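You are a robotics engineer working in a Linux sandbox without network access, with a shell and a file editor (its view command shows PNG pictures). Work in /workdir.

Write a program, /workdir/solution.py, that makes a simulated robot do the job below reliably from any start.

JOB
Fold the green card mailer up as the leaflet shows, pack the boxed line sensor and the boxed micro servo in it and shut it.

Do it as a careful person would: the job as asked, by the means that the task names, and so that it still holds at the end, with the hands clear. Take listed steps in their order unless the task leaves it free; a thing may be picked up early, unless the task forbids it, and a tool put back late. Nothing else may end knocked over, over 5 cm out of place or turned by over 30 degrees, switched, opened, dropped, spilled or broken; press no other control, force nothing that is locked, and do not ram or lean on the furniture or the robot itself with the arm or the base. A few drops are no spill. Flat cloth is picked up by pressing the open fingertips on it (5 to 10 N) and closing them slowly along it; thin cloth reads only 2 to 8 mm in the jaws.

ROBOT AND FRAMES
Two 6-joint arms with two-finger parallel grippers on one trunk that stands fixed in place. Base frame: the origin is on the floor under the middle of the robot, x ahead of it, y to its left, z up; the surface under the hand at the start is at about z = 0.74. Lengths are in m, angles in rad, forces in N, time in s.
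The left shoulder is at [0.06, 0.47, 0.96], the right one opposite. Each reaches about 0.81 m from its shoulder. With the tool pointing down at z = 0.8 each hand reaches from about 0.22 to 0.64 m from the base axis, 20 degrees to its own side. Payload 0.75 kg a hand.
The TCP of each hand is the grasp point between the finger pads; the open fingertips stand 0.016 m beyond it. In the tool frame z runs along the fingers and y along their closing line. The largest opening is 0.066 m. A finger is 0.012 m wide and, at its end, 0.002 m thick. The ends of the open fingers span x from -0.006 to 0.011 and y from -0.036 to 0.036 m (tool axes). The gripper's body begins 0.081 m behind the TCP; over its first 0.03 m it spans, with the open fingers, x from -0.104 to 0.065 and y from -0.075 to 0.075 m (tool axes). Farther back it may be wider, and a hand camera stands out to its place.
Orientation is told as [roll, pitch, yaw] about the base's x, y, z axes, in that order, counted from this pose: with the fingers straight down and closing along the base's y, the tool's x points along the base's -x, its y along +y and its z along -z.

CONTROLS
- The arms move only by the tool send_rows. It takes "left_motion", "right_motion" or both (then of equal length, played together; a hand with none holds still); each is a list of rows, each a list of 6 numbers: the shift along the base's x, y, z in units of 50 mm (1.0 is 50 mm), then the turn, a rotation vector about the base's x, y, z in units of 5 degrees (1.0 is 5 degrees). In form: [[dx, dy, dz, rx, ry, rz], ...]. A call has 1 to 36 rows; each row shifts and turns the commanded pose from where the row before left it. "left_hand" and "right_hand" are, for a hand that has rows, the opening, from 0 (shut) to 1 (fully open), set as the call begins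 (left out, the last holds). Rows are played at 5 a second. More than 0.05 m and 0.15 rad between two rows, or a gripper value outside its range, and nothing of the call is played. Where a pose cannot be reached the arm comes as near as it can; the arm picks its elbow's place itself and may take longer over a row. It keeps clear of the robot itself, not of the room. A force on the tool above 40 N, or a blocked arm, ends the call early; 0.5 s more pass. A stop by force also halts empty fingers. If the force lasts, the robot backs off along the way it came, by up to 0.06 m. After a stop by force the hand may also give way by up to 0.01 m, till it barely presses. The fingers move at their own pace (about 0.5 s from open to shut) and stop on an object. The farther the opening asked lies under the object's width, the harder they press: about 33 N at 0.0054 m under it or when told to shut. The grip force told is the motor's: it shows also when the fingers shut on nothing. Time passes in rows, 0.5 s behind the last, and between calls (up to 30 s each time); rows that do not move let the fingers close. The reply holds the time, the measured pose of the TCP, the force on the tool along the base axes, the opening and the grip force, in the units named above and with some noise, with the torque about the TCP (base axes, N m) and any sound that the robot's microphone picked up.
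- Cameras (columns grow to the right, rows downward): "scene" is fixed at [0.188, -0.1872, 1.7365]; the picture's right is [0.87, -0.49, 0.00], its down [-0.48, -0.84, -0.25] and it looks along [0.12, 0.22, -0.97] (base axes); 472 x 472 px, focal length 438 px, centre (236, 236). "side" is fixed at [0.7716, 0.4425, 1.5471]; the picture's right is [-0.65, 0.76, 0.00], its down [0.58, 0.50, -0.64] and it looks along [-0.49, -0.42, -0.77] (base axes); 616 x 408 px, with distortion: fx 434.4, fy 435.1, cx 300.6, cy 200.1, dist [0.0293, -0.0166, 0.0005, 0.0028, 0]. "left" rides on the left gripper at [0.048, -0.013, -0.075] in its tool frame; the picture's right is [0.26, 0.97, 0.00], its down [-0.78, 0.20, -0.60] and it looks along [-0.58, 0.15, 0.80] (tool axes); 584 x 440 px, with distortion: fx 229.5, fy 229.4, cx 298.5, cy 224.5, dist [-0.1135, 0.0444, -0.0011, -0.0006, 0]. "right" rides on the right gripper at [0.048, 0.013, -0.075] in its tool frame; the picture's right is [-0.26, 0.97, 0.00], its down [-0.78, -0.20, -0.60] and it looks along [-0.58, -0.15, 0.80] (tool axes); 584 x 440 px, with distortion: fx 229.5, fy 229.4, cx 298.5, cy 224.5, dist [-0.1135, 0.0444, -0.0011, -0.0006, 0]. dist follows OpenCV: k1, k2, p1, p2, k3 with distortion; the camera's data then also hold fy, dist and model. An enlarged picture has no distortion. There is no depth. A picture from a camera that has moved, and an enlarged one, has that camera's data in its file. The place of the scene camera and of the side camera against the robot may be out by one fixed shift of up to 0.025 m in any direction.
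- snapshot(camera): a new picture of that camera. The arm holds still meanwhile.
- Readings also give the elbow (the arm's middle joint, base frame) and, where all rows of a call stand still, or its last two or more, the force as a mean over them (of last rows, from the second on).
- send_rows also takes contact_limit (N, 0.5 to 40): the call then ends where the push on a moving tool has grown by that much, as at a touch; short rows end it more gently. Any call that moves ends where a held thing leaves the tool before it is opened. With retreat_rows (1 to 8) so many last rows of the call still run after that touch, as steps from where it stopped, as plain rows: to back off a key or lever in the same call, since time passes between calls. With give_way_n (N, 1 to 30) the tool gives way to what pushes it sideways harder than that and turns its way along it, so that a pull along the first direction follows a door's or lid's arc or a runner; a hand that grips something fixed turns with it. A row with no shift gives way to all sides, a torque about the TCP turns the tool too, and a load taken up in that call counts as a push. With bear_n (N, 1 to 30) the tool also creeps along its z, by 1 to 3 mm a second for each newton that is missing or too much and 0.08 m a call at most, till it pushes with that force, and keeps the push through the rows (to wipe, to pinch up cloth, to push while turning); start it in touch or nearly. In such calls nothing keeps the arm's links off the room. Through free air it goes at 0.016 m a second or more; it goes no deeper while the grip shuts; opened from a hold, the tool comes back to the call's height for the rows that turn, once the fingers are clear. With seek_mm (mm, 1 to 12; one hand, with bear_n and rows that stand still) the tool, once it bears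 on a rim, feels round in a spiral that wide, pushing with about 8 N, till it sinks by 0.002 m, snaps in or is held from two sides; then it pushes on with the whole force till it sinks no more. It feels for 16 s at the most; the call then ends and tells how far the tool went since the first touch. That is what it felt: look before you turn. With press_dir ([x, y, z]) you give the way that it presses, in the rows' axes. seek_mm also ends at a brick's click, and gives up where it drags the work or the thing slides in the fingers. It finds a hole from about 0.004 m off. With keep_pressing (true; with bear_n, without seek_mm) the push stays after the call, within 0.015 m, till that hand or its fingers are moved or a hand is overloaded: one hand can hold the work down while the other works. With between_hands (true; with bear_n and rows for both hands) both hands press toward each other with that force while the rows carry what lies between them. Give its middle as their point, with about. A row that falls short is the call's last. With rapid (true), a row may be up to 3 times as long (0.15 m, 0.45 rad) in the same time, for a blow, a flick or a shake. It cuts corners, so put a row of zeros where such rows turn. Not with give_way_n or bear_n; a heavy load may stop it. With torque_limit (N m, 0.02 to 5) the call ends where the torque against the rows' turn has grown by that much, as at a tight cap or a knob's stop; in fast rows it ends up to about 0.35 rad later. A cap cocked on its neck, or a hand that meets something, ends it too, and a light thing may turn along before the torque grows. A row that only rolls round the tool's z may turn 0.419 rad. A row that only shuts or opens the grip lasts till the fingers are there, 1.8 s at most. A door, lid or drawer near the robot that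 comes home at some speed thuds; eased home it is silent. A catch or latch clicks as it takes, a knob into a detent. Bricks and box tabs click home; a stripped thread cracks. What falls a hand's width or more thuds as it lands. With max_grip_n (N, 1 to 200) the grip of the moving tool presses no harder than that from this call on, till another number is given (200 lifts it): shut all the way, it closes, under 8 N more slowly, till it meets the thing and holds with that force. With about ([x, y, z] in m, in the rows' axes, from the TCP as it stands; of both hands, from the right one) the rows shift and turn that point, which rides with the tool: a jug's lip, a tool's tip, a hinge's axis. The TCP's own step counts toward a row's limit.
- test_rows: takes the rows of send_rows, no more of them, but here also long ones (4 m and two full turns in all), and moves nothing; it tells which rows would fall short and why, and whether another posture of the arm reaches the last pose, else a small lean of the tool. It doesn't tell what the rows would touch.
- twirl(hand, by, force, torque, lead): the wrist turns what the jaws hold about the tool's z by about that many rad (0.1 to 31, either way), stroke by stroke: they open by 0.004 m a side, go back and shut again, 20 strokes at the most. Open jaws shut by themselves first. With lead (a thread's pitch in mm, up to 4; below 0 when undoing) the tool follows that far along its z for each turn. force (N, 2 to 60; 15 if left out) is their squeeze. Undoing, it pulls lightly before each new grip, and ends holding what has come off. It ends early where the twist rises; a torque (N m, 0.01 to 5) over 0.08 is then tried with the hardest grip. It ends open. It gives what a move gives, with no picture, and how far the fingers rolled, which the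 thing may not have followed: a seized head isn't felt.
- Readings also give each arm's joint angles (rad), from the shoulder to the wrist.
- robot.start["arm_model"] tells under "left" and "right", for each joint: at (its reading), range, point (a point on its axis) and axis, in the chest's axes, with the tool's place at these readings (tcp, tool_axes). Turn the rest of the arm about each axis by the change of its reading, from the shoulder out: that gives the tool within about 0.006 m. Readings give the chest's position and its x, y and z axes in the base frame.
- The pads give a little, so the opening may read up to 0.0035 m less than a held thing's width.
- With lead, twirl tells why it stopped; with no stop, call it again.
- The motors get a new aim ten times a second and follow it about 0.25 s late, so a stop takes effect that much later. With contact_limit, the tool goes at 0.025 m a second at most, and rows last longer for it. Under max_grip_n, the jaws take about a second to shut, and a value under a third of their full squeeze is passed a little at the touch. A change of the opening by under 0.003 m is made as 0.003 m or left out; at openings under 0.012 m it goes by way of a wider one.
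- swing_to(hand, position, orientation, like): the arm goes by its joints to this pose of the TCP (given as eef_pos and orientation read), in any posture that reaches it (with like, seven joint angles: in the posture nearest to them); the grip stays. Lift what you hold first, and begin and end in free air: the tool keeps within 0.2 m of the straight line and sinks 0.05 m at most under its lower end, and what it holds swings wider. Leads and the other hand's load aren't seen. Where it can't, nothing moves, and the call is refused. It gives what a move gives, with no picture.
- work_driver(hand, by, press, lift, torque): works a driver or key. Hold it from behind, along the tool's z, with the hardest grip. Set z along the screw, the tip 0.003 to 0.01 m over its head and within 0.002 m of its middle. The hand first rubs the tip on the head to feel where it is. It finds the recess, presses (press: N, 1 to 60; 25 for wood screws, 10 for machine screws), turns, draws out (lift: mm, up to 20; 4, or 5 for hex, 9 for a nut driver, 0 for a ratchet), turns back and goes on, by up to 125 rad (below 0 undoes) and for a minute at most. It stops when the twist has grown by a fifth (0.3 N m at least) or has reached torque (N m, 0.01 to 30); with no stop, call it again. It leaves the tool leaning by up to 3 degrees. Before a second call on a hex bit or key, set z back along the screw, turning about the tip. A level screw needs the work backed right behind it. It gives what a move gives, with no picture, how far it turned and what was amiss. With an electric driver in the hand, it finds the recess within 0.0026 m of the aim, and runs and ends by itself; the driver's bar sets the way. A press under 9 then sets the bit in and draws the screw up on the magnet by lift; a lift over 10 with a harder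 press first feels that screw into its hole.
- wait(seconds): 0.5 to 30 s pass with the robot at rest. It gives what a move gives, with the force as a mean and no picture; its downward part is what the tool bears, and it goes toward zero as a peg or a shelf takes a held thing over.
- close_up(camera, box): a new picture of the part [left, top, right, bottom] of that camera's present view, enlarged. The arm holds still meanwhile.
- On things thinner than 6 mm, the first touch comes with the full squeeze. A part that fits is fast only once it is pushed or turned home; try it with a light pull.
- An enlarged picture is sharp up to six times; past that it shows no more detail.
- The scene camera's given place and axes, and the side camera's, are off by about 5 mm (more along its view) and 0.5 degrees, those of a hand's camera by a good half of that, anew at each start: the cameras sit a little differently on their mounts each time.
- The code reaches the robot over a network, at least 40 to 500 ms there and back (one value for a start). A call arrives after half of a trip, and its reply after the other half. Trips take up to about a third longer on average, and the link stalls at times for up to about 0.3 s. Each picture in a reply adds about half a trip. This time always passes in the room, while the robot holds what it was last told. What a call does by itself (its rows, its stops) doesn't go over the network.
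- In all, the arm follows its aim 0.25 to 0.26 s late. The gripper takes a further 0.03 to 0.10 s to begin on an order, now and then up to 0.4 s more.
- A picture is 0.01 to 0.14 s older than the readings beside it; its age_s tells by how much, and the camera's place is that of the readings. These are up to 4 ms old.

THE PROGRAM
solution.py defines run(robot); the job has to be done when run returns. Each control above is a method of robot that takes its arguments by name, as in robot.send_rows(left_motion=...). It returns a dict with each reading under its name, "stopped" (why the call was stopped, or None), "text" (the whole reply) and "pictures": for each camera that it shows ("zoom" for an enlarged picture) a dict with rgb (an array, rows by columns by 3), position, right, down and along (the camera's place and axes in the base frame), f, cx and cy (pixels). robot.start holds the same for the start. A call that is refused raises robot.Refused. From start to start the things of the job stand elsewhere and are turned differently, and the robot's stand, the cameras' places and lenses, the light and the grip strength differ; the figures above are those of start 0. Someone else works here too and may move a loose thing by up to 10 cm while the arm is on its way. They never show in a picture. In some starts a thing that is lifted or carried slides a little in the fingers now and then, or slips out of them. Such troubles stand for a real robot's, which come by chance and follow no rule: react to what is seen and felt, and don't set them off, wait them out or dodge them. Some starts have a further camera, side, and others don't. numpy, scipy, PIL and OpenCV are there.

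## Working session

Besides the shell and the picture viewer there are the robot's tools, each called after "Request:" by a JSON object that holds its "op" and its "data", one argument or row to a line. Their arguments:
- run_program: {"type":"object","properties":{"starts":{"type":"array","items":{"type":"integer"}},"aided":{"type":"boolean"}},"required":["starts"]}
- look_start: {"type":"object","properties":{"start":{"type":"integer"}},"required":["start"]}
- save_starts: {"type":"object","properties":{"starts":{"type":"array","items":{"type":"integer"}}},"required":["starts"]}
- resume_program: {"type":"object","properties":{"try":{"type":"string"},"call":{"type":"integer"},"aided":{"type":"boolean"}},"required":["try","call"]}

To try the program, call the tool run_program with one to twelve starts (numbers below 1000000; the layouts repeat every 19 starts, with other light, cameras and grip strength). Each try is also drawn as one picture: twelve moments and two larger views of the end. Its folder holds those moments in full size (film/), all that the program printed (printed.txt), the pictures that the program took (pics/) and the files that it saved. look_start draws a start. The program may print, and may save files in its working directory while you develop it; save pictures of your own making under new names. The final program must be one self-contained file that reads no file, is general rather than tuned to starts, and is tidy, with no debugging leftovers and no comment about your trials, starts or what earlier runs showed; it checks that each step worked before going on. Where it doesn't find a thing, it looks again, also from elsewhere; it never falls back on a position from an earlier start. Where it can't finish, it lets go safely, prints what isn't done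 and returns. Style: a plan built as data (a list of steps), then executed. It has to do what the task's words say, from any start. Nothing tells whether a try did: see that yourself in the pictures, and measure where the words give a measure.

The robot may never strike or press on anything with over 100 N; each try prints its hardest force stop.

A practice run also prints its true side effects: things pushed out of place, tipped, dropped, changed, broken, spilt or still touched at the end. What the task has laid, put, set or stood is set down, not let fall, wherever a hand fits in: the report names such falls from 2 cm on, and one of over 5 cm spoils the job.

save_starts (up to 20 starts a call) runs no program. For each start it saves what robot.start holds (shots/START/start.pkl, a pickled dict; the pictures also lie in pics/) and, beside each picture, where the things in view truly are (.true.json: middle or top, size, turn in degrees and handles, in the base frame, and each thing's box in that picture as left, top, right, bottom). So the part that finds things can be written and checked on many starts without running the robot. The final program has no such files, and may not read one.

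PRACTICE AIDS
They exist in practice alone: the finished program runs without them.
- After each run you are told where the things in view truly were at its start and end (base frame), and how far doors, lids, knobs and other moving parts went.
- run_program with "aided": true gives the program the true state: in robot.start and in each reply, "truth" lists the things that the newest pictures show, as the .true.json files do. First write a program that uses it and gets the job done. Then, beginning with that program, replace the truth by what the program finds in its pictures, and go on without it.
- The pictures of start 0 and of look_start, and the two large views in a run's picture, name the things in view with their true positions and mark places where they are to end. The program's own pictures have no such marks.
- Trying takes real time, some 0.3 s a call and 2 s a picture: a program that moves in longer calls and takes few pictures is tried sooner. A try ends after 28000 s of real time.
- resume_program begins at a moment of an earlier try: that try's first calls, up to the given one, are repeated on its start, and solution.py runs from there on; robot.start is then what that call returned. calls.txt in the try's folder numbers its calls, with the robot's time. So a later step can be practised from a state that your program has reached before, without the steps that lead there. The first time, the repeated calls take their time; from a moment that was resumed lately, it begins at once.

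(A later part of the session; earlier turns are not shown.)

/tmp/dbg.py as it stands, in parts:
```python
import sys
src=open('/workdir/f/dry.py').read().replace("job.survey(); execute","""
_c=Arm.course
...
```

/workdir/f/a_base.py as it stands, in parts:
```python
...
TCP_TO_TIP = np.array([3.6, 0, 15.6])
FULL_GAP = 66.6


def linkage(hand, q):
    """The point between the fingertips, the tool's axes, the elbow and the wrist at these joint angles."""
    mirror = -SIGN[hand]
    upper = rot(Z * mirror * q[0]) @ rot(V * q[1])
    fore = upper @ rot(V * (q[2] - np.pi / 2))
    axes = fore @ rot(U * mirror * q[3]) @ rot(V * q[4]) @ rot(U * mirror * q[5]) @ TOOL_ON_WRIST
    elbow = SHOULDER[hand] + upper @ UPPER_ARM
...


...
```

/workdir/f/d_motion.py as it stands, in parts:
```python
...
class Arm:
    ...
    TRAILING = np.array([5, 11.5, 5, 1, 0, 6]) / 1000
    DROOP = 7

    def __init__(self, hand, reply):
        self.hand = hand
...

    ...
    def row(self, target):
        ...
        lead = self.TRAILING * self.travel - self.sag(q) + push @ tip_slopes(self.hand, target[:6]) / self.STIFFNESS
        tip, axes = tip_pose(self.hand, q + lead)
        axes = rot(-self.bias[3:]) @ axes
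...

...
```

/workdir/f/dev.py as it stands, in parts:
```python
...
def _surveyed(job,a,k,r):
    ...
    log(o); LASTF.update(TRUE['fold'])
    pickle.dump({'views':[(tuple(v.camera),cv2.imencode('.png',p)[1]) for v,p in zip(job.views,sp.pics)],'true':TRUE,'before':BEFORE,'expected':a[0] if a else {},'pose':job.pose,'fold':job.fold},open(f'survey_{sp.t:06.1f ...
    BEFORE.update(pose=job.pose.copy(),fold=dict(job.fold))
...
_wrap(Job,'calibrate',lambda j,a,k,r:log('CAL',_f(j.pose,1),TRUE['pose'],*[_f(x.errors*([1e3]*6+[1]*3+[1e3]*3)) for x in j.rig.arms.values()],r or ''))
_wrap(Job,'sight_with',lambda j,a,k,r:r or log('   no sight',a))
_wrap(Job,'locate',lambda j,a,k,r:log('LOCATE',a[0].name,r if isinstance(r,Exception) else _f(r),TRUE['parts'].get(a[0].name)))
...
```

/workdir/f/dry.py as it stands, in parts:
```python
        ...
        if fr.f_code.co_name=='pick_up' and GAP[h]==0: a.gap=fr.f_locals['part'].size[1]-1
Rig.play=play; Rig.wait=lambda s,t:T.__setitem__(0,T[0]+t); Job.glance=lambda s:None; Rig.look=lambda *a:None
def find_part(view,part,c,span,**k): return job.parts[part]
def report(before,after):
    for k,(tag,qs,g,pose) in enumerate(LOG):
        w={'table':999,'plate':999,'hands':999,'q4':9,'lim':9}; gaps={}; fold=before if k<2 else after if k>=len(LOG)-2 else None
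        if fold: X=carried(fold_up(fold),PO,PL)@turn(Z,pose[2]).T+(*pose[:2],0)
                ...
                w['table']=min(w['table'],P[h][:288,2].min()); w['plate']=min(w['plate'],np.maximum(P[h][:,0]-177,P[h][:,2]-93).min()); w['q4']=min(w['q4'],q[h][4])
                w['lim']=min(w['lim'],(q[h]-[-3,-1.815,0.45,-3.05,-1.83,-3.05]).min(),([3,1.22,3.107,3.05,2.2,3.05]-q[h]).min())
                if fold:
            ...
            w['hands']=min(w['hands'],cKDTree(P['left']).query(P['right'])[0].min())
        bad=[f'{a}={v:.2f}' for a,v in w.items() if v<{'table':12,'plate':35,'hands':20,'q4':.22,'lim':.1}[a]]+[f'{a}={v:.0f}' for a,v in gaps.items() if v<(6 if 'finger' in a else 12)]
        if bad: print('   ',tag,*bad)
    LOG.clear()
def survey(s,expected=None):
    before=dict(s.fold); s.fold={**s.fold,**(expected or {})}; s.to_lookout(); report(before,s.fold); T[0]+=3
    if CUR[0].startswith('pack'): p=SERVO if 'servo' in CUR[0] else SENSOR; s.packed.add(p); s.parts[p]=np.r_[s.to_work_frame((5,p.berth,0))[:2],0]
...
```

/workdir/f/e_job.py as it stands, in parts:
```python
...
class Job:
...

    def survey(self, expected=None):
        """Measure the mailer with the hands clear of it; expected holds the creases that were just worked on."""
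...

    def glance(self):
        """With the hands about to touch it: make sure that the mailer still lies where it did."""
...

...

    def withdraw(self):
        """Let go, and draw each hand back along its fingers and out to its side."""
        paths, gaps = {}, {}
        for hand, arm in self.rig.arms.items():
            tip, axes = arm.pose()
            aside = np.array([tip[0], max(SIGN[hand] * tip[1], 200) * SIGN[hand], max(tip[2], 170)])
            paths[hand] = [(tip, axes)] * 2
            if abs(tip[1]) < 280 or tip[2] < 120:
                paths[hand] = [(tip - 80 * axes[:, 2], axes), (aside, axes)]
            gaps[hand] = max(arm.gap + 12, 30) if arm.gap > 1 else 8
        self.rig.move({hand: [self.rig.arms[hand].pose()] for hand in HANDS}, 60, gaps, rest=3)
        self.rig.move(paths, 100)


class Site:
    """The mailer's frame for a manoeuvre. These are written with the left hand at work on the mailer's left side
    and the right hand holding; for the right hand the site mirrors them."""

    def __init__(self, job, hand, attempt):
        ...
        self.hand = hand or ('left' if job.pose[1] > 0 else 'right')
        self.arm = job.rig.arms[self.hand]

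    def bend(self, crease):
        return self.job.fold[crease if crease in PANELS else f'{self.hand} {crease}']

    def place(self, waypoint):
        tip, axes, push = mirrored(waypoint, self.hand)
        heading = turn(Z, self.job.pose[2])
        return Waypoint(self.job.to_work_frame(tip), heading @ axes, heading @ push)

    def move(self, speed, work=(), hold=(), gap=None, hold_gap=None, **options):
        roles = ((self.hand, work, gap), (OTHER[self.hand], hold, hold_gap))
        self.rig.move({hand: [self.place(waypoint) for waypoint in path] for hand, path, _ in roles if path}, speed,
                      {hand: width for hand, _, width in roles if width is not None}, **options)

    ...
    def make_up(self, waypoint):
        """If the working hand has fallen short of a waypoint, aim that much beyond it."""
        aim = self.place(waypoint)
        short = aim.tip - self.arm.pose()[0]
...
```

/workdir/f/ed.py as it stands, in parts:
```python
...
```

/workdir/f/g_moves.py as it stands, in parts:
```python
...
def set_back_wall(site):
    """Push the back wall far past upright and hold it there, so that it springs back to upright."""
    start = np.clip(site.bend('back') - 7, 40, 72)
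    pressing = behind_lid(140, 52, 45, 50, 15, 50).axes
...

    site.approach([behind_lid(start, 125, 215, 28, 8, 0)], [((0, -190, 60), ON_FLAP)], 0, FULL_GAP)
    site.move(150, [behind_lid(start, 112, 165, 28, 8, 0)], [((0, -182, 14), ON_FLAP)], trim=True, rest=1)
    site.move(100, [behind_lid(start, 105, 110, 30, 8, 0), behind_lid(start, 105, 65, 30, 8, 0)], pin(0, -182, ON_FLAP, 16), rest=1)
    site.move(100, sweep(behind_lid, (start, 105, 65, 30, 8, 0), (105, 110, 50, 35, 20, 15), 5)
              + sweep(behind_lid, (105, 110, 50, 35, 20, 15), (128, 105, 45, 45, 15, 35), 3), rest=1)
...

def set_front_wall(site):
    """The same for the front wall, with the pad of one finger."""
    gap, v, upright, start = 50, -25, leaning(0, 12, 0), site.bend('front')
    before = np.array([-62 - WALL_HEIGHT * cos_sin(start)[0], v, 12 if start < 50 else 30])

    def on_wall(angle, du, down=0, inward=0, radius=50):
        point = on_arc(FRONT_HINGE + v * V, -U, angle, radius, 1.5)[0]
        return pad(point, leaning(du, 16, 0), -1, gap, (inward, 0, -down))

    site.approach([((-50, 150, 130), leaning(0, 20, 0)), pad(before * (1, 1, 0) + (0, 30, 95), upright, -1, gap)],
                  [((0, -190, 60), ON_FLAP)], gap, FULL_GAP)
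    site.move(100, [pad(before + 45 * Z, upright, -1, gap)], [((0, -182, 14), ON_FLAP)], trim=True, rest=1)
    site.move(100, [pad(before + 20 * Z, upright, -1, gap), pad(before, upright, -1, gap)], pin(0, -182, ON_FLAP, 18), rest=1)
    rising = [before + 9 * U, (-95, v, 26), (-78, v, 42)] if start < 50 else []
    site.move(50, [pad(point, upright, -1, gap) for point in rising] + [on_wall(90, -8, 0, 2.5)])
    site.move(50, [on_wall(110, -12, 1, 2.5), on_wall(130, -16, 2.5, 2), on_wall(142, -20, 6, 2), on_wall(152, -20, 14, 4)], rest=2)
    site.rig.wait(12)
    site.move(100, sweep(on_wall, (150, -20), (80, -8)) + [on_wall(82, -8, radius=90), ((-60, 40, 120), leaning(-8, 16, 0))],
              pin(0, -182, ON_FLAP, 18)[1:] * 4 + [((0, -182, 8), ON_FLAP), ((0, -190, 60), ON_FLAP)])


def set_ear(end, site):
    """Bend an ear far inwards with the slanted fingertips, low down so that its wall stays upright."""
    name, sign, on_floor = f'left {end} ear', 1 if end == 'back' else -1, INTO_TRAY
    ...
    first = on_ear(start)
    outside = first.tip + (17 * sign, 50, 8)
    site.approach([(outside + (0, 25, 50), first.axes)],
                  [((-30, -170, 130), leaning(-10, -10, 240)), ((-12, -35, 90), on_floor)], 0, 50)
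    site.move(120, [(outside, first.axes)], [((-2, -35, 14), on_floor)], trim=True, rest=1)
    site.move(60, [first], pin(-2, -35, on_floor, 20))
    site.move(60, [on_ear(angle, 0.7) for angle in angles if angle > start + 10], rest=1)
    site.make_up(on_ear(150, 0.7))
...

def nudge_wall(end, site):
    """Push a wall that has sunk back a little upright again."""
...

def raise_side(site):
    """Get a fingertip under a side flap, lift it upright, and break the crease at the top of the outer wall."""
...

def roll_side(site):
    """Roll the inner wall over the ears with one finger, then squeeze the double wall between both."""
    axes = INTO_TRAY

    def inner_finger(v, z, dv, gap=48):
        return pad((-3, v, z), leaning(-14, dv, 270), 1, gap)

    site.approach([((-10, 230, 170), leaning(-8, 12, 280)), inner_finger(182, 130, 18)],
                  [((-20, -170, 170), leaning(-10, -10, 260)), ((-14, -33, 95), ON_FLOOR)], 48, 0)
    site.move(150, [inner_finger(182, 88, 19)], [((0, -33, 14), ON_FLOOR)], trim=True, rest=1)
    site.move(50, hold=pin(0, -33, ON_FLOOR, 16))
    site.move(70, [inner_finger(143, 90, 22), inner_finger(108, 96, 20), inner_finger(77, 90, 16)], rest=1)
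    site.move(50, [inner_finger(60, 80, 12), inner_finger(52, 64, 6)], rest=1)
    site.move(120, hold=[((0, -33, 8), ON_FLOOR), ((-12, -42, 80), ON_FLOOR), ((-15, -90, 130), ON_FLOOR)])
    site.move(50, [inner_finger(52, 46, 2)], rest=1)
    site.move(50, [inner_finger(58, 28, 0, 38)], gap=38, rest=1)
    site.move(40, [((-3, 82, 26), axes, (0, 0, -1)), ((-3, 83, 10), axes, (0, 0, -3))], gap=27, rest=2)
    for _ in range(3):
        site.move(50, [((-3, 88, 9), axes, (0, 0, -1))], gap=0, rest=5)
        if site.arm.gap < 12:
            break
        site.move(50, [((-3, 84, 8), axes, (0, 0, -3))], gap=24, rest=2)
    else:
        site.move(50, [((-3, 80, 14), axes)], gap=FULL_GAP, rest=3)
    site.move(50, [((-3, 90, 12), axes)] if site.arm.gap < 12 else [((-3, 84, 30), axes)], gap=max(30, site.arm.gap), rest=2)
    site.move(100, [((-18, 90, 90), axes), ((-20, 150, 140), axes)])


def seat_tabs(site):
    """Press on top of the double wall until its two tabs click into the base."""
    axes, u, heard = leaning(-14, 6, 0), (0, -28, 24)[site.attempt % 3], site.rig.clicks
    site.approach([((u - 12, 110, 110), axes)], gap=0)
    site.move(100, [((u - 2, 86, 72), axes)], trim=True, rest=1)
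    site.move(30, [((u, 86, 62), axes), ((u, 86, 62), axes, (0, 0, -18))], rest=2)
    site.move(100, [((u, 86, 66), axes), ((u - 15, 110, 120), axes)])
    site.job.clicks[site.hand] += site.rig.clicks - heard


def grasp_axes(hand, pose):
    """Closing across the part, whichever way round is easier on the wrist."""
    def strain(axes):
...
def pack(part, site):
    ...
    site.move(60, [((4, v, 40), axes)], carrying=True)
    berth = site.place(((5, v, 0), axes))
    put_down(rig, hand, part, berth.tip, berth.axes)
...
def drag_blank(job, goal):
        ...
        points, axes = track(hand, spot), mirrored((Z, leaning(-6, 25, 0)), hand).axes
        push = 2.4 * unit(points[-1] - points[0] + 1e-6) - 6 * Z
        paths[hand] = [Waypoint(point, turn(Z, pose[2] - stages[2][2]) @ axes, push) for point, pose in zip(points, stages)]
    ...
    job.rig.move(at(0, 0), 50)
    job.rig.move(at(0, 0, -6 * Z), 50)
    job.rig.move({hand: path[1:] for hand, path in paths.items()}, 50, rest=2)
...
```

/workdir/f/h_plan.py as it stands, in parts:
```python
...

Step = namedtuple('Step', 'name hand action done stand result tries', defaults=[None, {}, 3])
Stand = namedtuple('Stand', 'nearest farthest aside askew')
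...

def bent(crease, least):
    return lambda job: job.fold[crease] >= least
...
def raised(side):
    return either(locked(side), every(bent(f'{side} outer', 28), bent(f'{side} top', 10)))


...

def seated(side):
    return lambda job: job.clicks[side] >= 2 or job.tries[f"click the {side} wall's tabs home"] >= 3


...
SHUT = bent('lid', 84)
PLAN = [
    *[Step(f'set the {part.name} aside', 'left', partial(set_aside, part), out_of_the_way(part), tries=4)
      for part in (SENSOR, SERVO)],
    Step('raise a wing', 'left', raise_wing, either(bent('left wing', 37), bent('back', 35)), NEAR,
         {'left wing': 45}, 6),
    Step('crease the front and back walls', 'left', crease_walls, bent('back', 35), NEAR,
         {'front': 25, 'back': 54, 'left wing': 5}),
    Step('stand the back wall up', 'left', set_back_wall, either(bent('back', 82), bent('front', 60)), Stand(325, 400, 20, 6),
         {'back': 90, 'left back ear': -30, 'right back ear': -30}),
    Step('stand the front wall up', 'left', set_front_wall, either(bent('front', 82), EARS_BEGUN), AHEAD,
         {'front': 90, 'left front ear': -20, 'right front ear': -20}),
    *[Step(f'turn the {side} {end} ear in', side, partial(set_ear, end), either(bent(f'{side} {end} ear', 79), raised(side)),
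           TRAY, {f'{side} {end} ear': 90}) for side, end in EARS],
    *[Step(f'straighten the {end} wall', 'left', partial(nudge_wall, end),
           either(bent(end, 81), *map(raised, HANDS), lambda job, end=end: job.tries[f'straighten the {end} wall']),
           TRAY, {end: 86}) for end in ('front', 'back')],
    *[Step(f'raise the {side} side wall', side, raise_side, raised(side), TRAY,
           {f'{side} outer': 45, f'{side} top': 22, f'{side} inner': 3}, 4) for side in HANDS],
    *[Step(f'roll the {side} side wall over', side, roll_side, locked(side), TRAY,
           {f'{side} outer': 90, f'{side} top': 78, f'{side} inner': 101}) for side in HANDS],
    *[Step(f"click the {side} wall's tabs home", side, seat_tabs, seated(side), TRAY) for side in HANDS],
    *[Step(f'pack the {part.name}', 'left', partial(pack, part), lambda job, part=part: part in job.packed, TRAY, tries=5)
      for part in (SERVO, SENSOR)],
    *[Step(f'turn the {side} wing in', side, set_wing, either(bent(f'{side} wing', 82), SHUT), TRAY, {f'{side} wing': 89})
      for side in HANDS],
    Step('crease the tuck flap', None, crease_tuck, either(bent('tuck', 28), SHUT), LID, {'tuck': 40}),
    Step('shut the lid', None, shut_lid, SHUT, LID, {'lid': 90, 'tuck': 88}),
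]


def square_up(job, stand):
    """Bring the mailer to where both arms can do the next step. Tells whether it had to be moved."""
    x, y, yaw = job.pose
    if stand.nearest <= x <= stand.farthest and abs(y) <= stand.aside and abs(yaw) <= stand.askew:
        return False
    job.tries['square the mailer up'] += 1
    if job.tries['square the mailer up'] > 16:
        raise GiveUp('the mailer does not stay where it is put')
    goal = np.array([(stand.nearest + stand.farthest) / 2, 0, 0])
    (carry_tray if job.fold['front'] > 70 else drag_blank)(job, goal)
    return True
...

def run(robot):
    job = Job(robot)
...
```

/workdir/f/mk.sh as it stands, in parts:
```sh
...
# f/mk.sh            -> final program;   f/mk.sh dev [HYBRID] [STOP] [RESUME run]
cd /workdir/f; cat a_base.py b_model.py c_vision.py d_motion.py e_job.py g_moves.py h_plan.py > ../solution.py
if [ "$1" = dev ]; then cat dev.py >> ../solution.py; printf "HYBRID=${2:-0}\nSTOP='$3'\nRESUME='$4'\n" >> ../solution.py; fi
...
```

```bash
cd /workdir
cat > /tmp/s1.py <<'E'
src=open('/workdir/f/dry.py').read().split("job=Job(R)")[0]
exec(src)
import itertools
X=carried(fold_up({'front':25,'back':55,'left wing':4}),PO,PL)
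res=[]
for r,rise,lean,v in itertools.product((70,80,90,105),(10,20,30,40),(5,8,12),(68,)):
    w=behind_lid(50,r,v,rise,lean,0); q2=[]
    for pose in((365,-14,-5),(365,14,5)):
        H=turn(Z,pose[2]); q=joints_for('left',H@w.tip+(*pose[:2],0),H@w.axes); q2.append(9 if q is None else q[1])
    q=joints_for('left',w.tip+(330,0,0),w.axes)
    if q is None: continue
    g=card_gap('left',q,0,X+(330,0,0)); low=(w.tip+(grip_pts(0)-TCP_TO_TIP)@w.axes.T)[:,2].min()
    res.append((max(q2),r,rise,lean,round(low),{k[1:]:round(x) for k,x in g.items() if x<12}))
for x in sorted(res,key=lambda x:x[0])[:16]: print(round(x[0],2),*x[1:])
E
python3 /tmp/s1.py
```

```text
1.18 105 10 5 -8 {'finger-left wing': -1}
1.18 90 10 5 -20 {'d405-left inner': 4, 'finger-left wing': -2}
1.18 80 10 5 -27 {'d405-left inner': 0, 'finger-left wing': -2}
1.19 70 10 5 -35 {'d405-left inner': 0, 'finger-left wing': -2}
1.19 70 20 5 -19 {'d405-left inner': 5, 'pod-left wing': 7, 'finger-left wing': -3}
1.19 80 20 5 -11 {'pod-left wing': 10, 'finger-left wing': -2}
1.19 90 20 5 -4 {'finger-left wing': -2}
1.2 105 20 5 8 {'finger-left wing': 0}
1.23 70 30 5 -2 {'rail-left wing': 11, 'pod-left wing': 1, 'finger-left wing': -5}
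1.23 90 10 8 -23 {'d405-left inner': 4, 'finger-left wing': 2}
1.23 105 10 8 -11 {'finger-left wing': 3}
1.23 80 10 8 -31 {'d405-left inner': 0, 'finger-left wing': 2}
1.23 70 10 8 -38 {'d405-left inner': 0, 'finger-left wing': 1}
1.24 80 30 5 6 {'pod-left wing': 6, 'finger-left wing': -3}
1.24 70 20 8 -23 {'d405-left inner': 6, 'pod-left wing': 8, 'finger-left wing': 1}
1.24 80 20 8 -15 {'pod-left wing': 11, 'finger-left wing': 1}
```

```bash
cd /workdir; cat > /tmp/s1.py <<'E'
src=open('/workdir/f/dry.py').read().split("job=Job(R)")[0]
exec(src)
for a in((49,105,70,30,8,0),(49,112,70,26,7,0),(49,120,70,24,7,0)):
  w=behind_lid(*a); print(a,'low',round((w.tip+(grip_pts(0)-TCP_TO_TIP)@w.axes.T)[:,2].min()))
  for y,yaw in((-10,-3),(0,0),(0,3),(12,3),(12,7)):
    o=[]
    for x in(325,335,345,355,365):
        H=turn(Z,yaw); q=joints_for('left',H@w.tip+(x,y,0),H@w.axes); o.append(9 if q is None else round(float(q[1]),2))
    print('  ',y,yaw,o)
E
python3 /tmp/s1.py
```

```text
(49, 105, 70, 30, 8, 0) low 20
   -10 -3 [1.11, 1.14, 1.18, 1.23, 1.28]
   0 0 [1.04, 1.07, 1.1, 1.13, 1.17]
   0 3 [0.99, 1.02, 1.04, 1.07, 1.11]
   12 3 [0.98, 1.0, 1.03, 1.06, 1.09]
   12 7 [0.92, 0.94, 0.97, 0.99, 1.02]
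(49, 112, 70, 26, 7, 0) low 20
   -10 -3 [1.08, 1.11, 1.15, 1.19, 1.24]
   0 0 [1.02, 1.04, 1.07, 1.11, 1.14]
   0 3 [0.97, 0.99, 1.02, 1.05, 1.08]
   12 3 [0.96, 0.98, 1.01, 1.04, 1.06]
   12 7 [0.9, 0.92, 0.95, 0.97, 1.0]
(49, 120, 70, 24, 7, 0) low 22
   -10 -3 [1.08, 1.11, 1.15, 1.19, 1.23]
   0 0 [1.01, 1.04, 1.07, 1.1, 1.14]
   0 3 [0.97, 0.99, 1.02, 1.04, 1.07]
   12 3 [0.95, 0.98, 1.0, 1.03, 1.06]
   12 7 [0.9, 0.92, 0.94, 0.97, 0.99]
```

```bash
cd /workdir/f; python3 - <<'E'
from ed import sub
import re
def between(f,a,b,new):
    p='/workdir/f/'+f; s=open(p).read(); i=s.index(a); j=s.index(b,i); open(p,'w').write(s[:i]+new+s[j:])
# --- joints
sub('a',"""    mirror = -SIGN[hand]
    return np.array([mirror * heading, shoulder, dip - shoulder + np.pi / 2, mirror * np.arctan2(m[1, 0], -m[2, 0]),
                     np.arccos(np.clip(m[0, 0], -1, 1)), mirror * np.arctan2(m[0, 1], m[0, 2])])""",
"""    mirror = -SIGN[hand]
    roll = (mirror * np.arctan2(m[0, 1], m[0, 2]) - LEAST_ROLL) % (2 * np.pi) + LEAST_ROLL
    return np.array([mirror * heading, shoulder, dip - shoulder + np.pi / 2, mirror * np.arctan2(m[1, 0], -m[2, 0]),
                     np.arccos(np.clip(m[0, 0], -1, 1)), roll])""")
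sub('a',"FULL_GAP = 66.6\n","FULL_GAP = 66.6\nLEAST_ROLL = -3.4\n")
sub('d',"    DROOP = 7\n","    DROOP = 7\n    LIMITS = np.array([(-3, -1.75, 0.3, -3, -1.8, -2.99), (3, 1.185, 3.05, 3, 2.15, 2.99)])\n")
sub('d',"tip, axes = tip_pose(self.hand, q + lead)","tip, axes = tip_pose(self.hand, (q + lead).clip(*self.LIMITS))")
# --- job
between('e_job.py','    def survey(self, expected=None):','    def glance(self):','''    def survey(self, *outcomes):
        """Measure the mailer with the hands clear of it; outcomes tell how the creases just worked on may stand."""
        guesses = [{**self.fold, **outcome} for outcome in outcomes] + [self.fold]
        changed = [crease for crease in CREASES if any(crease in outcome for outcome in outcomes)]
        for lookout, narrow in ((LOOKOUT, True), (LOOKOUT, False), (OTHER_LOOKOUT, False)):
            self.to_lookout(lookout)
            points = self.surroundings(30, *guesses) if narrow else None
            self.views = [self.rig.look(name, points) for name in ('scene', *HANDS)]
            fits = []
            for fold in guesses:
                tracker = Tracker(self.views, self.pose, fold)
                if not narrow:
                    tracker.search()
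                fits.append((tracker.fit(changed), tracker))
                if fits[-1][0] > 0.85:
                    break
            quality, tracker = max(fits, key=lambda fit: fit[0])
            if quality > 0.65:
                self.pose, self.fold = tracker.pose, tracker.fold
                return quality
        raise GiveUp('the mailer cannot be made out in the pictures')

    def follow(self, bends):
        """In the middle of a manoeuvre, with some creases bent about so: measure how far the mailer has slid."""
        fold = {**self.fold, **bends}
        points = self.surroundings(20, fold)
        tracker = Tracker([self.rig.look(name, points) for name in ('scene', *HANDS)], self.pose, fold)
        tracker.slide()
        tracker.refine((8, 5, 3), list(bends))
        if tracker.quality() < 0.5 or np.abs(tracker.pose - self.pose).max() > 30:
            raise Setback('the mailer has slid away')
        self.pose = tracker.pose

''')
between('e_job.py','    def withdraw(self):','class Site:','''    def withdraw(self):
        """Let go, and draw each hand back along its fingers, up, and out to its side."""
        paths, gaps = {}, {}
        for hand, arm in self.rig.arms.items():
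            tip, axes = arm.pose()
            paths[hand] = [(tip, axes)] * 2
            if abs(tip[1]) < 280 or tip[2] < 120:
                back = tip - 80 * axes[:, 2]
                aside = np.array([min(tip[0], 440), max(SIGN[hand] * back[1], 200) * SIGN[hand], max(tip[2], 170)])
                paths[hand] = [(back if joints_for(hand, back, axes) is not None else tip + (-15, 30 * SIGN[hand], 40), axes),
                               (aside, axes)]
            gaps[hand] = max(arm.gap + 12, 30) if arm.gap > 1 else 8
        self.rig.move({hand: [self.rig.arms[hand].pose()] for hand in HANDS}, 60, gaps, rest=3)
        self.rig.move(paths, 100)


''')
sub('e',"""        self.arm = job.rig.arms[self.hand]
""","""        self.arm = job.rig.arms[self.hand]
        self.pinned_at = job.pose
""")
sub('e',"""    def place(self, waypoint):
        tip, axes, push = mirrored(waypoint, self.hand)
        heading = turn(Z, self.job.pose[2])
        return Waypoint(self.job.to_work_frame(tip), heading @ axes, heading @ push)
""","""    def place(self, waypoint, hand):
        \"\"\"The working hand follows the mailer when it slides; the holding hand keeps its place.\"\"\"
        tip, axes, push = mirrored(waypoint, self.hand)
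        x, y, yaw = self.job.pose if hand == self.hand else self.pinned_at
        heading = turn(Z, yaw)
        return Waypoint(heading @ tip + (x, y, 0), heading @ axes, heading @ push)
""")
sub('e',"[self.place(waypoint) for waypoint in path]","[self.place(waypoint, hand) for waypoint in path]")
sub('e',"aim = self.place(waypoint)","aim = self.place(waypoint, self.hand)")
sub('g',"site.place(((5, v, 0), axes))","site.place(((5, v, 0), axes), hand)")
# --- back wall
sub('g',"start = np.clip(site.bend('back') - 7, 40, 72)","start = np.clip(site.bend('back') - 5, 40, 74)")
sub('g',"behind_lid(start, 125, 215, 28, 8, 0)","behind_lid(start, 125, 215, 26, 7, 0)")
sub('g',"behind_lid(start, 112, 165, 28, 8, 0)","behind_lid(start - 2, 115, 165, 26, 7, 0)")
sub('g',"""    site.move(100, [behind_lid(start, 105, 110, 30, 8, 0), behind_lid(start, 105, 65, 30, 8, 0)], pin(0, -182, ON_FLAP, 16), rest=1)
    site.move(100, sweep(behind_lid, (start, 105, 65, 30, 8, 0),""","""    site.move(100, [behind_lid(start - 1, 112, 120, 26, 7, 0), behind_lid(start, 112, 68, 26, 7, 0)],
              pin(0, -182, ON_FLAP, 16), rest=1)
    site.move(100, sweep(behind_lid, (start, 112, 68, 26, 7, 0),""")
between('g_moves.py','def set_front_wall(site):','def set_ear(','''def set_front_wall(site):
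    """The same for the front wall, with the pad of one finger."""
    gap, v, upright, start, on_flap = 50, -55, leaning(0, 12, 180), site.bend('front'), leaning(0, -40, 180)
    before = np.array([-62 - WALL_HEIGHT * cos_sin(start)[0], v, 12 if start < 50 else 30])

    def on_wall(angle, du, down=0, inward=0, radius=50):
        point = on_arc(FRONT_HINGE + v * V, -U, angle, radius, 1.5)[0]
        return pad(point, leaning(du, 16, 180), 1, gap, (inward, 0, -down))

    site.approach([((-50, 150, 130), leaning(0, 20, 180)), pad(before * (1, 1, 0) + (0, 40, 95), upright, 1, gap)],
                  [((0, -180, 60), on_flap)], gap, FULL_GAP)
    site.move(100, [pad(before + 45 * Z, upright, 1, gap)], [((0, -166, 14), on_flap)], trim=True, rest=1)
    site.move(100, [pad(before + 20 * Z, upright, 1, gap), pad(before, upright, 1, gap)], pin(0, -166, on_flap, 19), rest=1)
    rising = [before + 9 * U, (-95, v, 26), (-78, v, 42)] if start < 50 else []
    site.move(50, [pad(point, upright, 1, gap) for point in rising] + [on_wall(90, -8, 0, 2.5)], rest=1)
    site.job.follow({'front': 85})
    site.move(50, [on_wall(110, -12, 1, 2.5), on_wall(130, -16, 2.5, 2), on_wall(142, -20, 6, 2), on_wall(152, -20, 14, 4)], rest=2)
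    site.rig.wait(12)
    site.move(100, sweep(on_wall, (150, -20), (80, -8)) + [on_wall(82, -8, radius=90), ((-60, 40, 120), leaning(-8, 16, 180))],
              pin(0, -166, on_flap, 19)[1:] * 4 + [((0, -166, 8), on_flap), ((0, -190, 60), on_flap)])


''')
sub('g',"""    outside = first.tip + (17 * sign, 50, 8)
""","""    clear = first.tip + (20, 3, 0) if end == 'back' else first.tip + (-5, 10, 0)
    outside = clear + (sign * 8, 45, 8)
""")
sub('g',"site.move(60, [first], pin(-2, -35, on_floor, 20))","site.move(60, [(clear, first.axes)], pin(-2, -35, on_floor, 20))")
sub('g',"site.move(60, [on_ear(angle, 0.7) for angle in angles if angle > start + 10], rest=1)","site.move(60, [first] + [on_ear(angle, 0.7) for angle in angles if angle > start + 10], rest=1)")
between('g_moves.py','def nudge_wall(','def raise_side(','''def nudge_front_wall(site):
    """Folding the ears lets the front wall sink outwards a little: push it upright again."""
    axes = leaning(-18, 25, 90)
    site.approach([((-70, 150, 150), axes), ((-88, 60, 85), axes)],
                  [((-30, -170, 160), leaning(-10, -10, 240)), ((-8, -40, 100), INTO_TRAY)], 0, 50)
    site.move(120, [((-84, 55, 48), axes)], [((2, -40, 14), INTO_TRAY)], trim=True, rest=1)
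    site.move(60, hold=pin(2, -40, INTO_TRAY, 15))
    site.move(40, [((-57.5, 55, 48), axes, U)], rest=3)
    site.move(150, [((-75, 55, 50), axes), ((-80, 70, 100), axes), ((-70, 160, 160), axes)],
              [((2, -40, 14), INTO_TRAY), ((-12, -45, 100), INTO_TRAY), ((-25, -110, 160), INTO_TRAY)])


''')
between('g_moves.py','def roll_side(site):','def seat_tabs(','''def roll_side(site):
    """Roll the inner wall over the ears with one finger, then squeeze the double wall between both. The tabs reach
    their slots only if the ears lie low, so the other hand holds the back wall upright meanwhile."""
    axes, on_lid = INTO_TRAY, leaning(28, -50, 330)
    curled = np.clip(site.bend('top') + site.bend('inner') - 35, 0, 70) / 4
    overhead = [((-20, -170, 170), leaning(-10, -10, 260)), ((-14, -33, 95), ON_FLOOR)]
    round_the_wing = [((10, -210, 170), leaning(0, -40, 320)), ((105, -185, 125), on_lid), ((108, -78, 85), on_lid)]

    def inner_finger(v, z, dv, gap=48):
        return pad((-3, v, z), leaning(-14, dv, 270), 1, gap)

    site.approach([((-10, 230, 170), leaning(-8, 12, 280)), inner_finger(182, 130, 18)], overhead, 48, 0)
    site.move(150, [inner_finger(182, 88 - curled, 19)], [((0, -33, 14), ON_FLOOR)], trim=True, rest=1)
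    site.move(50, hold=pin(0, -33, ON_FLOOR, 16))
    site.move(70, [inner_finger(143, 90 - curled, 22), inner_finger(108, 96 - 1.2 * curled, 20),
                   inner_finger(77, 90 - curled, 16)], rest=1)
    site.move(50, [inner_finger(60, 80 - curled / 2, 12), inner_finger(52, 68, 7)], rest=1)
    site.move(120, hold=[((0, -33, 8), ON_FLOOR), ((-12, -42, 80), ON_FLOOR), ((-15, -100, 140), ON_FLOOR)])
    site.move(200, hold=round_the_wing[:2], by_joints=True)
    site.move(120, hold=round_the_wing[2:], trim=True, rest=1)
    site.move(50, hold=[((62, -78, 85), on_lid)], rest=2)
    site.move(50, [inner_finger(52, 46, 2)], rest=1)
    site.move(50, [inner_finger(58, 28, 0, 38)], gap=38, rest=1)
    site.move(40, [((-3, 82, 26), axes, (0, 0, -1)), ((-3, 83, 10), axes, (0, 0, -3))], gap=27, rest=2)
    for _ in range(3):
        site.move(50, [((-3, 88, 9), axes, (0, 0, -1))], gap=0, rest=5)
        if site.arm.gap < 12:
            break
        site.move(50, [((-3, 84, 8), axes, (0, 0, -3))], gap=24, rest=2)
    site.move(150, hold=round_the_wing[:0:-1])
    site.move(200, hold=round_the_wing[:1] + overhead[:1] + [((-14, -45, 110), ON_FLOOR)], by_joints=True)
    site.move(120, hold=[((0, -40, 14), ON_FLOOR)])
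    site.move(50, hold=pin(0, -40, ON_FLOOR, 12))
    site.move(50, [((-3, 90, 12), axes)], gap=30, rest=2)
    site.move(50, [((-3, 104, 20), leaning(-14, 5, 270))], gap=FULL_GAP, rest=1)
    site.move(100, [((-18, 108, 100), leaning(-14, 8, 270)), ((-20, 170, 150), leaning(-14, 8, 280))])
    site.move(150, hold=[((0, -40, 8), ON_FLOOR), ((-14, -45, 100), ON_FLOOR), ((-25, -110, 160), ON_FLOOR)])


''')
sub('g',"push = 2.4 * unit","push = 3 * unit"); sub('g',"- 6 * Z\n","- 7 * Z\n"); sub('g',"at(0, 0, -6 * Z)","at(0, 0, -7 * Z)")
# --- plan
between('h_plan.py','Step = namedtuple','def bent(','''Step = namedtuple('Step', 'name hand action done stand outcomes tries', defaults=[None, [], 3])

# Where the mailer has to lie for both arms to reach: the least and the greatest x, y and yaw.
NEAR = np.array([(338, -12, -4), (360, 16, 7)])
NEARER = np.array([(322, -10, -1.5), (360, 25, 10)])
AHEAD = np.array([(386, -20, -6), (408, 20, 6)])
TRAY = np.array([(365, -30, -8), (415, 30, 8)])
LID = np.array([(355, -25, -8), (403, 25, 8)])


''')
sub('h',"every(bent(f'{side} outer', 28), bent(f'{side} top', 10)))","""every(bent(f'{side} outer', 28),
                                      lambda job: job.fold[f'{side} top'] + job.fold[f'{side} inner'] > 10))""")
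between('h_plan.py','PLAN = [','def run(robot):','''PLAN = [
    *[Step(f'set the {part.name} aside', 'left', partial(set_aside, part), out_of_the_way(part), tries=4)
      for part in (SENSOR, SERVO)],
    Step('raise a wing', 'left', raise_wing, either(bent('left wing', 37), bent('back', 35)), NEAR,
         [{'left wing': 45}], 6),
    Step('crease the front and back walls', 'left', crease_walls, bent('back', 35), NEAR,
         [{'front': 25, 'back': 54, 'left wing': 5}]),
    Step('stand the back wall up', 'left', set_back_wall,
         either(every(bent('back', 76), tried('stand the back wall up', 1)), bent('front', 60)), NEARER,
         [{'back': 92, 'left back ear': -30, 'right back ear': -30}]),
    Step('stand the front wall up', 'left', set_front_wall, either(bent('front', 86), EARS_BEGUN), AHEAD,
         [{'front': 90, 'left front ear': -14, 'right front ear': -14}], 5),
    *[Step(f'turn the {side} {end} ear in', side, partial(set_ear, end), either(bent(f'{side} {end} ear', 79), raised(side)),
           TRAY, [{f'{side} {end} ear': 90}], 4) for side, end in EARS],
    Step('straighten the front wall', 'left', nudge_front_wall,
         either(bent('front', 86), every(*map(locked, HANDS)), tried('straighten the front wall', 3),
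                every(bent('front', 84), tried('straighten the front wall', 1))), TRAY, [{'front': 88}]),
    *[Step(f'raise the {side} side wall', side, raise_side, raised(side), TRAY,
           [{f'{side} outer': 47, f'{side} top': 21, f'{side} inner': 2}], 4) for side in HANDS],
    *[Step(f'roll the {side} side wall over', side, roll_side, locked(side), TRAY,
           [{f'{side} outer': 90, f'{side} top': 78, f'{side} inner': 101, 'back': 88},
            {f'{side} outer': 52, f'{side} top': 42, f'{side} inner': 58, 'back': 88}], 4) for side in HANDS],
    *[Step(f"click the {side} wall's tabs home", side, seat_tabs, seated(side), TRAY) for side in HANDS],
    *[Step(f'pack the {part.name}', 'left', partial(pack, part), lambda job, part=part: part in job.packed, TRAY, tries=5)
      for part in (SERVO, SENSOR)],
    *[Step(f'turn the {side} wing in', side, set_wing, either(bent(f'{side} wing', 82), SHUT), TRAY, [{f'{side} wing': 89}])
      for side in HANDS],
    Step('crease the tuck flap', None, crease_tuck, either(bent('tuck', 28), SHUT), LID, [{'tuck': 40}]),
    Step('shut the lid', None, shut_lid, SHUT, LID, [{'lid': 90, 'tuck': 88}, {'lid': 50, 'tuck': 70}]),
]


def square_up(job, stand):
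    """Bring the mailer to where both arms can do the next step. Tells whether it had to be moved."""
    if ((stand[0] <= job.pose) & (job.pose <= stand[1])).all():
        return False
    job.tries['square the mailer up'] += 1
    if job.tries['square the mailer up'] > 20:
        raise GiveUp('the mailer does not stay where it is put')
    (carry_tray if job.fold['front'] > 70 else drag_blank)(job, stand.mean(0))
    return True


def execute(job, plan):
    """Carry out the first step that is not done, look at the result, and so on."""
    while step := next((step for step in plan if not step.done(job)), None):
        outcomes = []
        try:
            if step.stand is None or not square_up(job, step.stand):
                attempt = job.tries[step.name]
                if attempt >= step.tries:
                    raise GiveUp(f'could not {step.name}')
                job.tries[step.name] += 1
                outcomes = step.outcomes
                step.action(Site(job, step.hand, attempt))
        except Setback as reason:
            print(f'Setback while trying to {step.name}: {reason}')
            job.withdraw()
        job.survey(*outcomes)
        job.check_contents()


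''')
sub('h',"""def seated(side):
    return lambda job: job.clicks[side] >= 2 or job.tries[f"click the {side} wall's tabs home"] >= 3
""","""def tried(name, times):
    return lambda job: job.tries[name] >= times


def seated(side):
    return either(lambda job: job.clicks[side] >= 2, tried(f"click the {side} wall's tabs home", 3))
""")
sub('dry',"def survey(s,expected=None):\n    before=dict(s.fold); s.fold={**s.fold,**(expected or {})}","def survey(s,expected=None,*_):\n    before=dict(s.fold); s.fold={**s.fold,**(expected or {})}\n    if 'front ear in' in CUR[0]: s.fold.update(front=80,back=81)\n    pass")
sub('dry',"Job.glance=lambda s:None;","Job.glance=lambda s:None; Job.follow=lambda s,b:None;")
sub('dry',"[-3,-1.815,0.45,-3.05,-1.83,-3.05]).min(),([3,1.22,3.107,3.05,2.2,3.05]-q[h]).min())","[-3,-1.815,0.45,-3.05,-1.83,-3.05]).min(),([3,1.27,3.107,3.05,2.2,2.85]-q[h]).min())")
sub('dry',"for a,v in gaps.items() if v<(6 if 'finger' in a else 12)]","for a,v in gaps.items() if v<((6 if k<2 else -9) if 'finger' in a else 12)]")
sub('dry',"'plate':35","'plate':26"); sub('dry',"'table':12","'table':9")
sub('dev',"'expected':a[0] if a else {}","'outcomes':a")
sub('dev',"_wrap(Job,'sight_with'","_wrap(Job,'follow',lambda j,a,k,r:log('FOLLOW',_f(j.pose,1),TRUE['pose'],r or ''))\n_wrap(Job,'sight_with'")
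E
cd ..; python3 /tmp/dbg.py 350 0 0 2>&1 | tail -22; echo; python3 /tmp/dbg.py 350 0 0 380 25 -5 2>&1 | tail -22
```

```text
    crease_walls:75 lim=-0.35
    crease_walls:76 lim=-0.15
    crease_walls:77 lim=-0.01
    crease_walls:78 lim=-0.01
    set_front_wall:145 lim=0.05
    set_front_wall:147 lim=0.07 lrail-lid=7
    to_lookout:31 rpod-tuck=6
    nudge_front_wall:187 q4=0.20 rfinger-right front ear=5
    nudge_front_wall:188 q4=0.20
    nudge_front_wall:189 q4=0.21
    nudge_front_wall:190 q4=0.21
    set_wing:355 lrail-left wing=8
sim time 890

    set_ear:169 plate=23.98
    set_ear:171 plate=9.31
    set_ear:172 plate=10.16
    set_ear:173 plate=25.18
    nudge_front_wall:187 q4=0.13 rfinger-right front ear=5
    nudge_front_wall:188 q4=0.13
    nudge_front_wall:189 q4=0.14
    nudge_front_wall:190 q4=0.15
    raise_side:214 lim=0.09
    raise_side:215 lim=0.07
    raise_side:216 lim=0.06
    raise_side:217 lim=0.07
    raise_side:218 lim=0.08
    raise_side:219 lim=0.06
    raise_side:220 lim=0.07
    raise_side:221 lim=0.09
    roll_side:243 lim=0.08
    roll_side:244 lim=-0.08
    roll_side:245 lim=-0.08
    roll_side:246 lim=-0.08
    set_wing:355 lrail-left wing=8
sim time 891
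```

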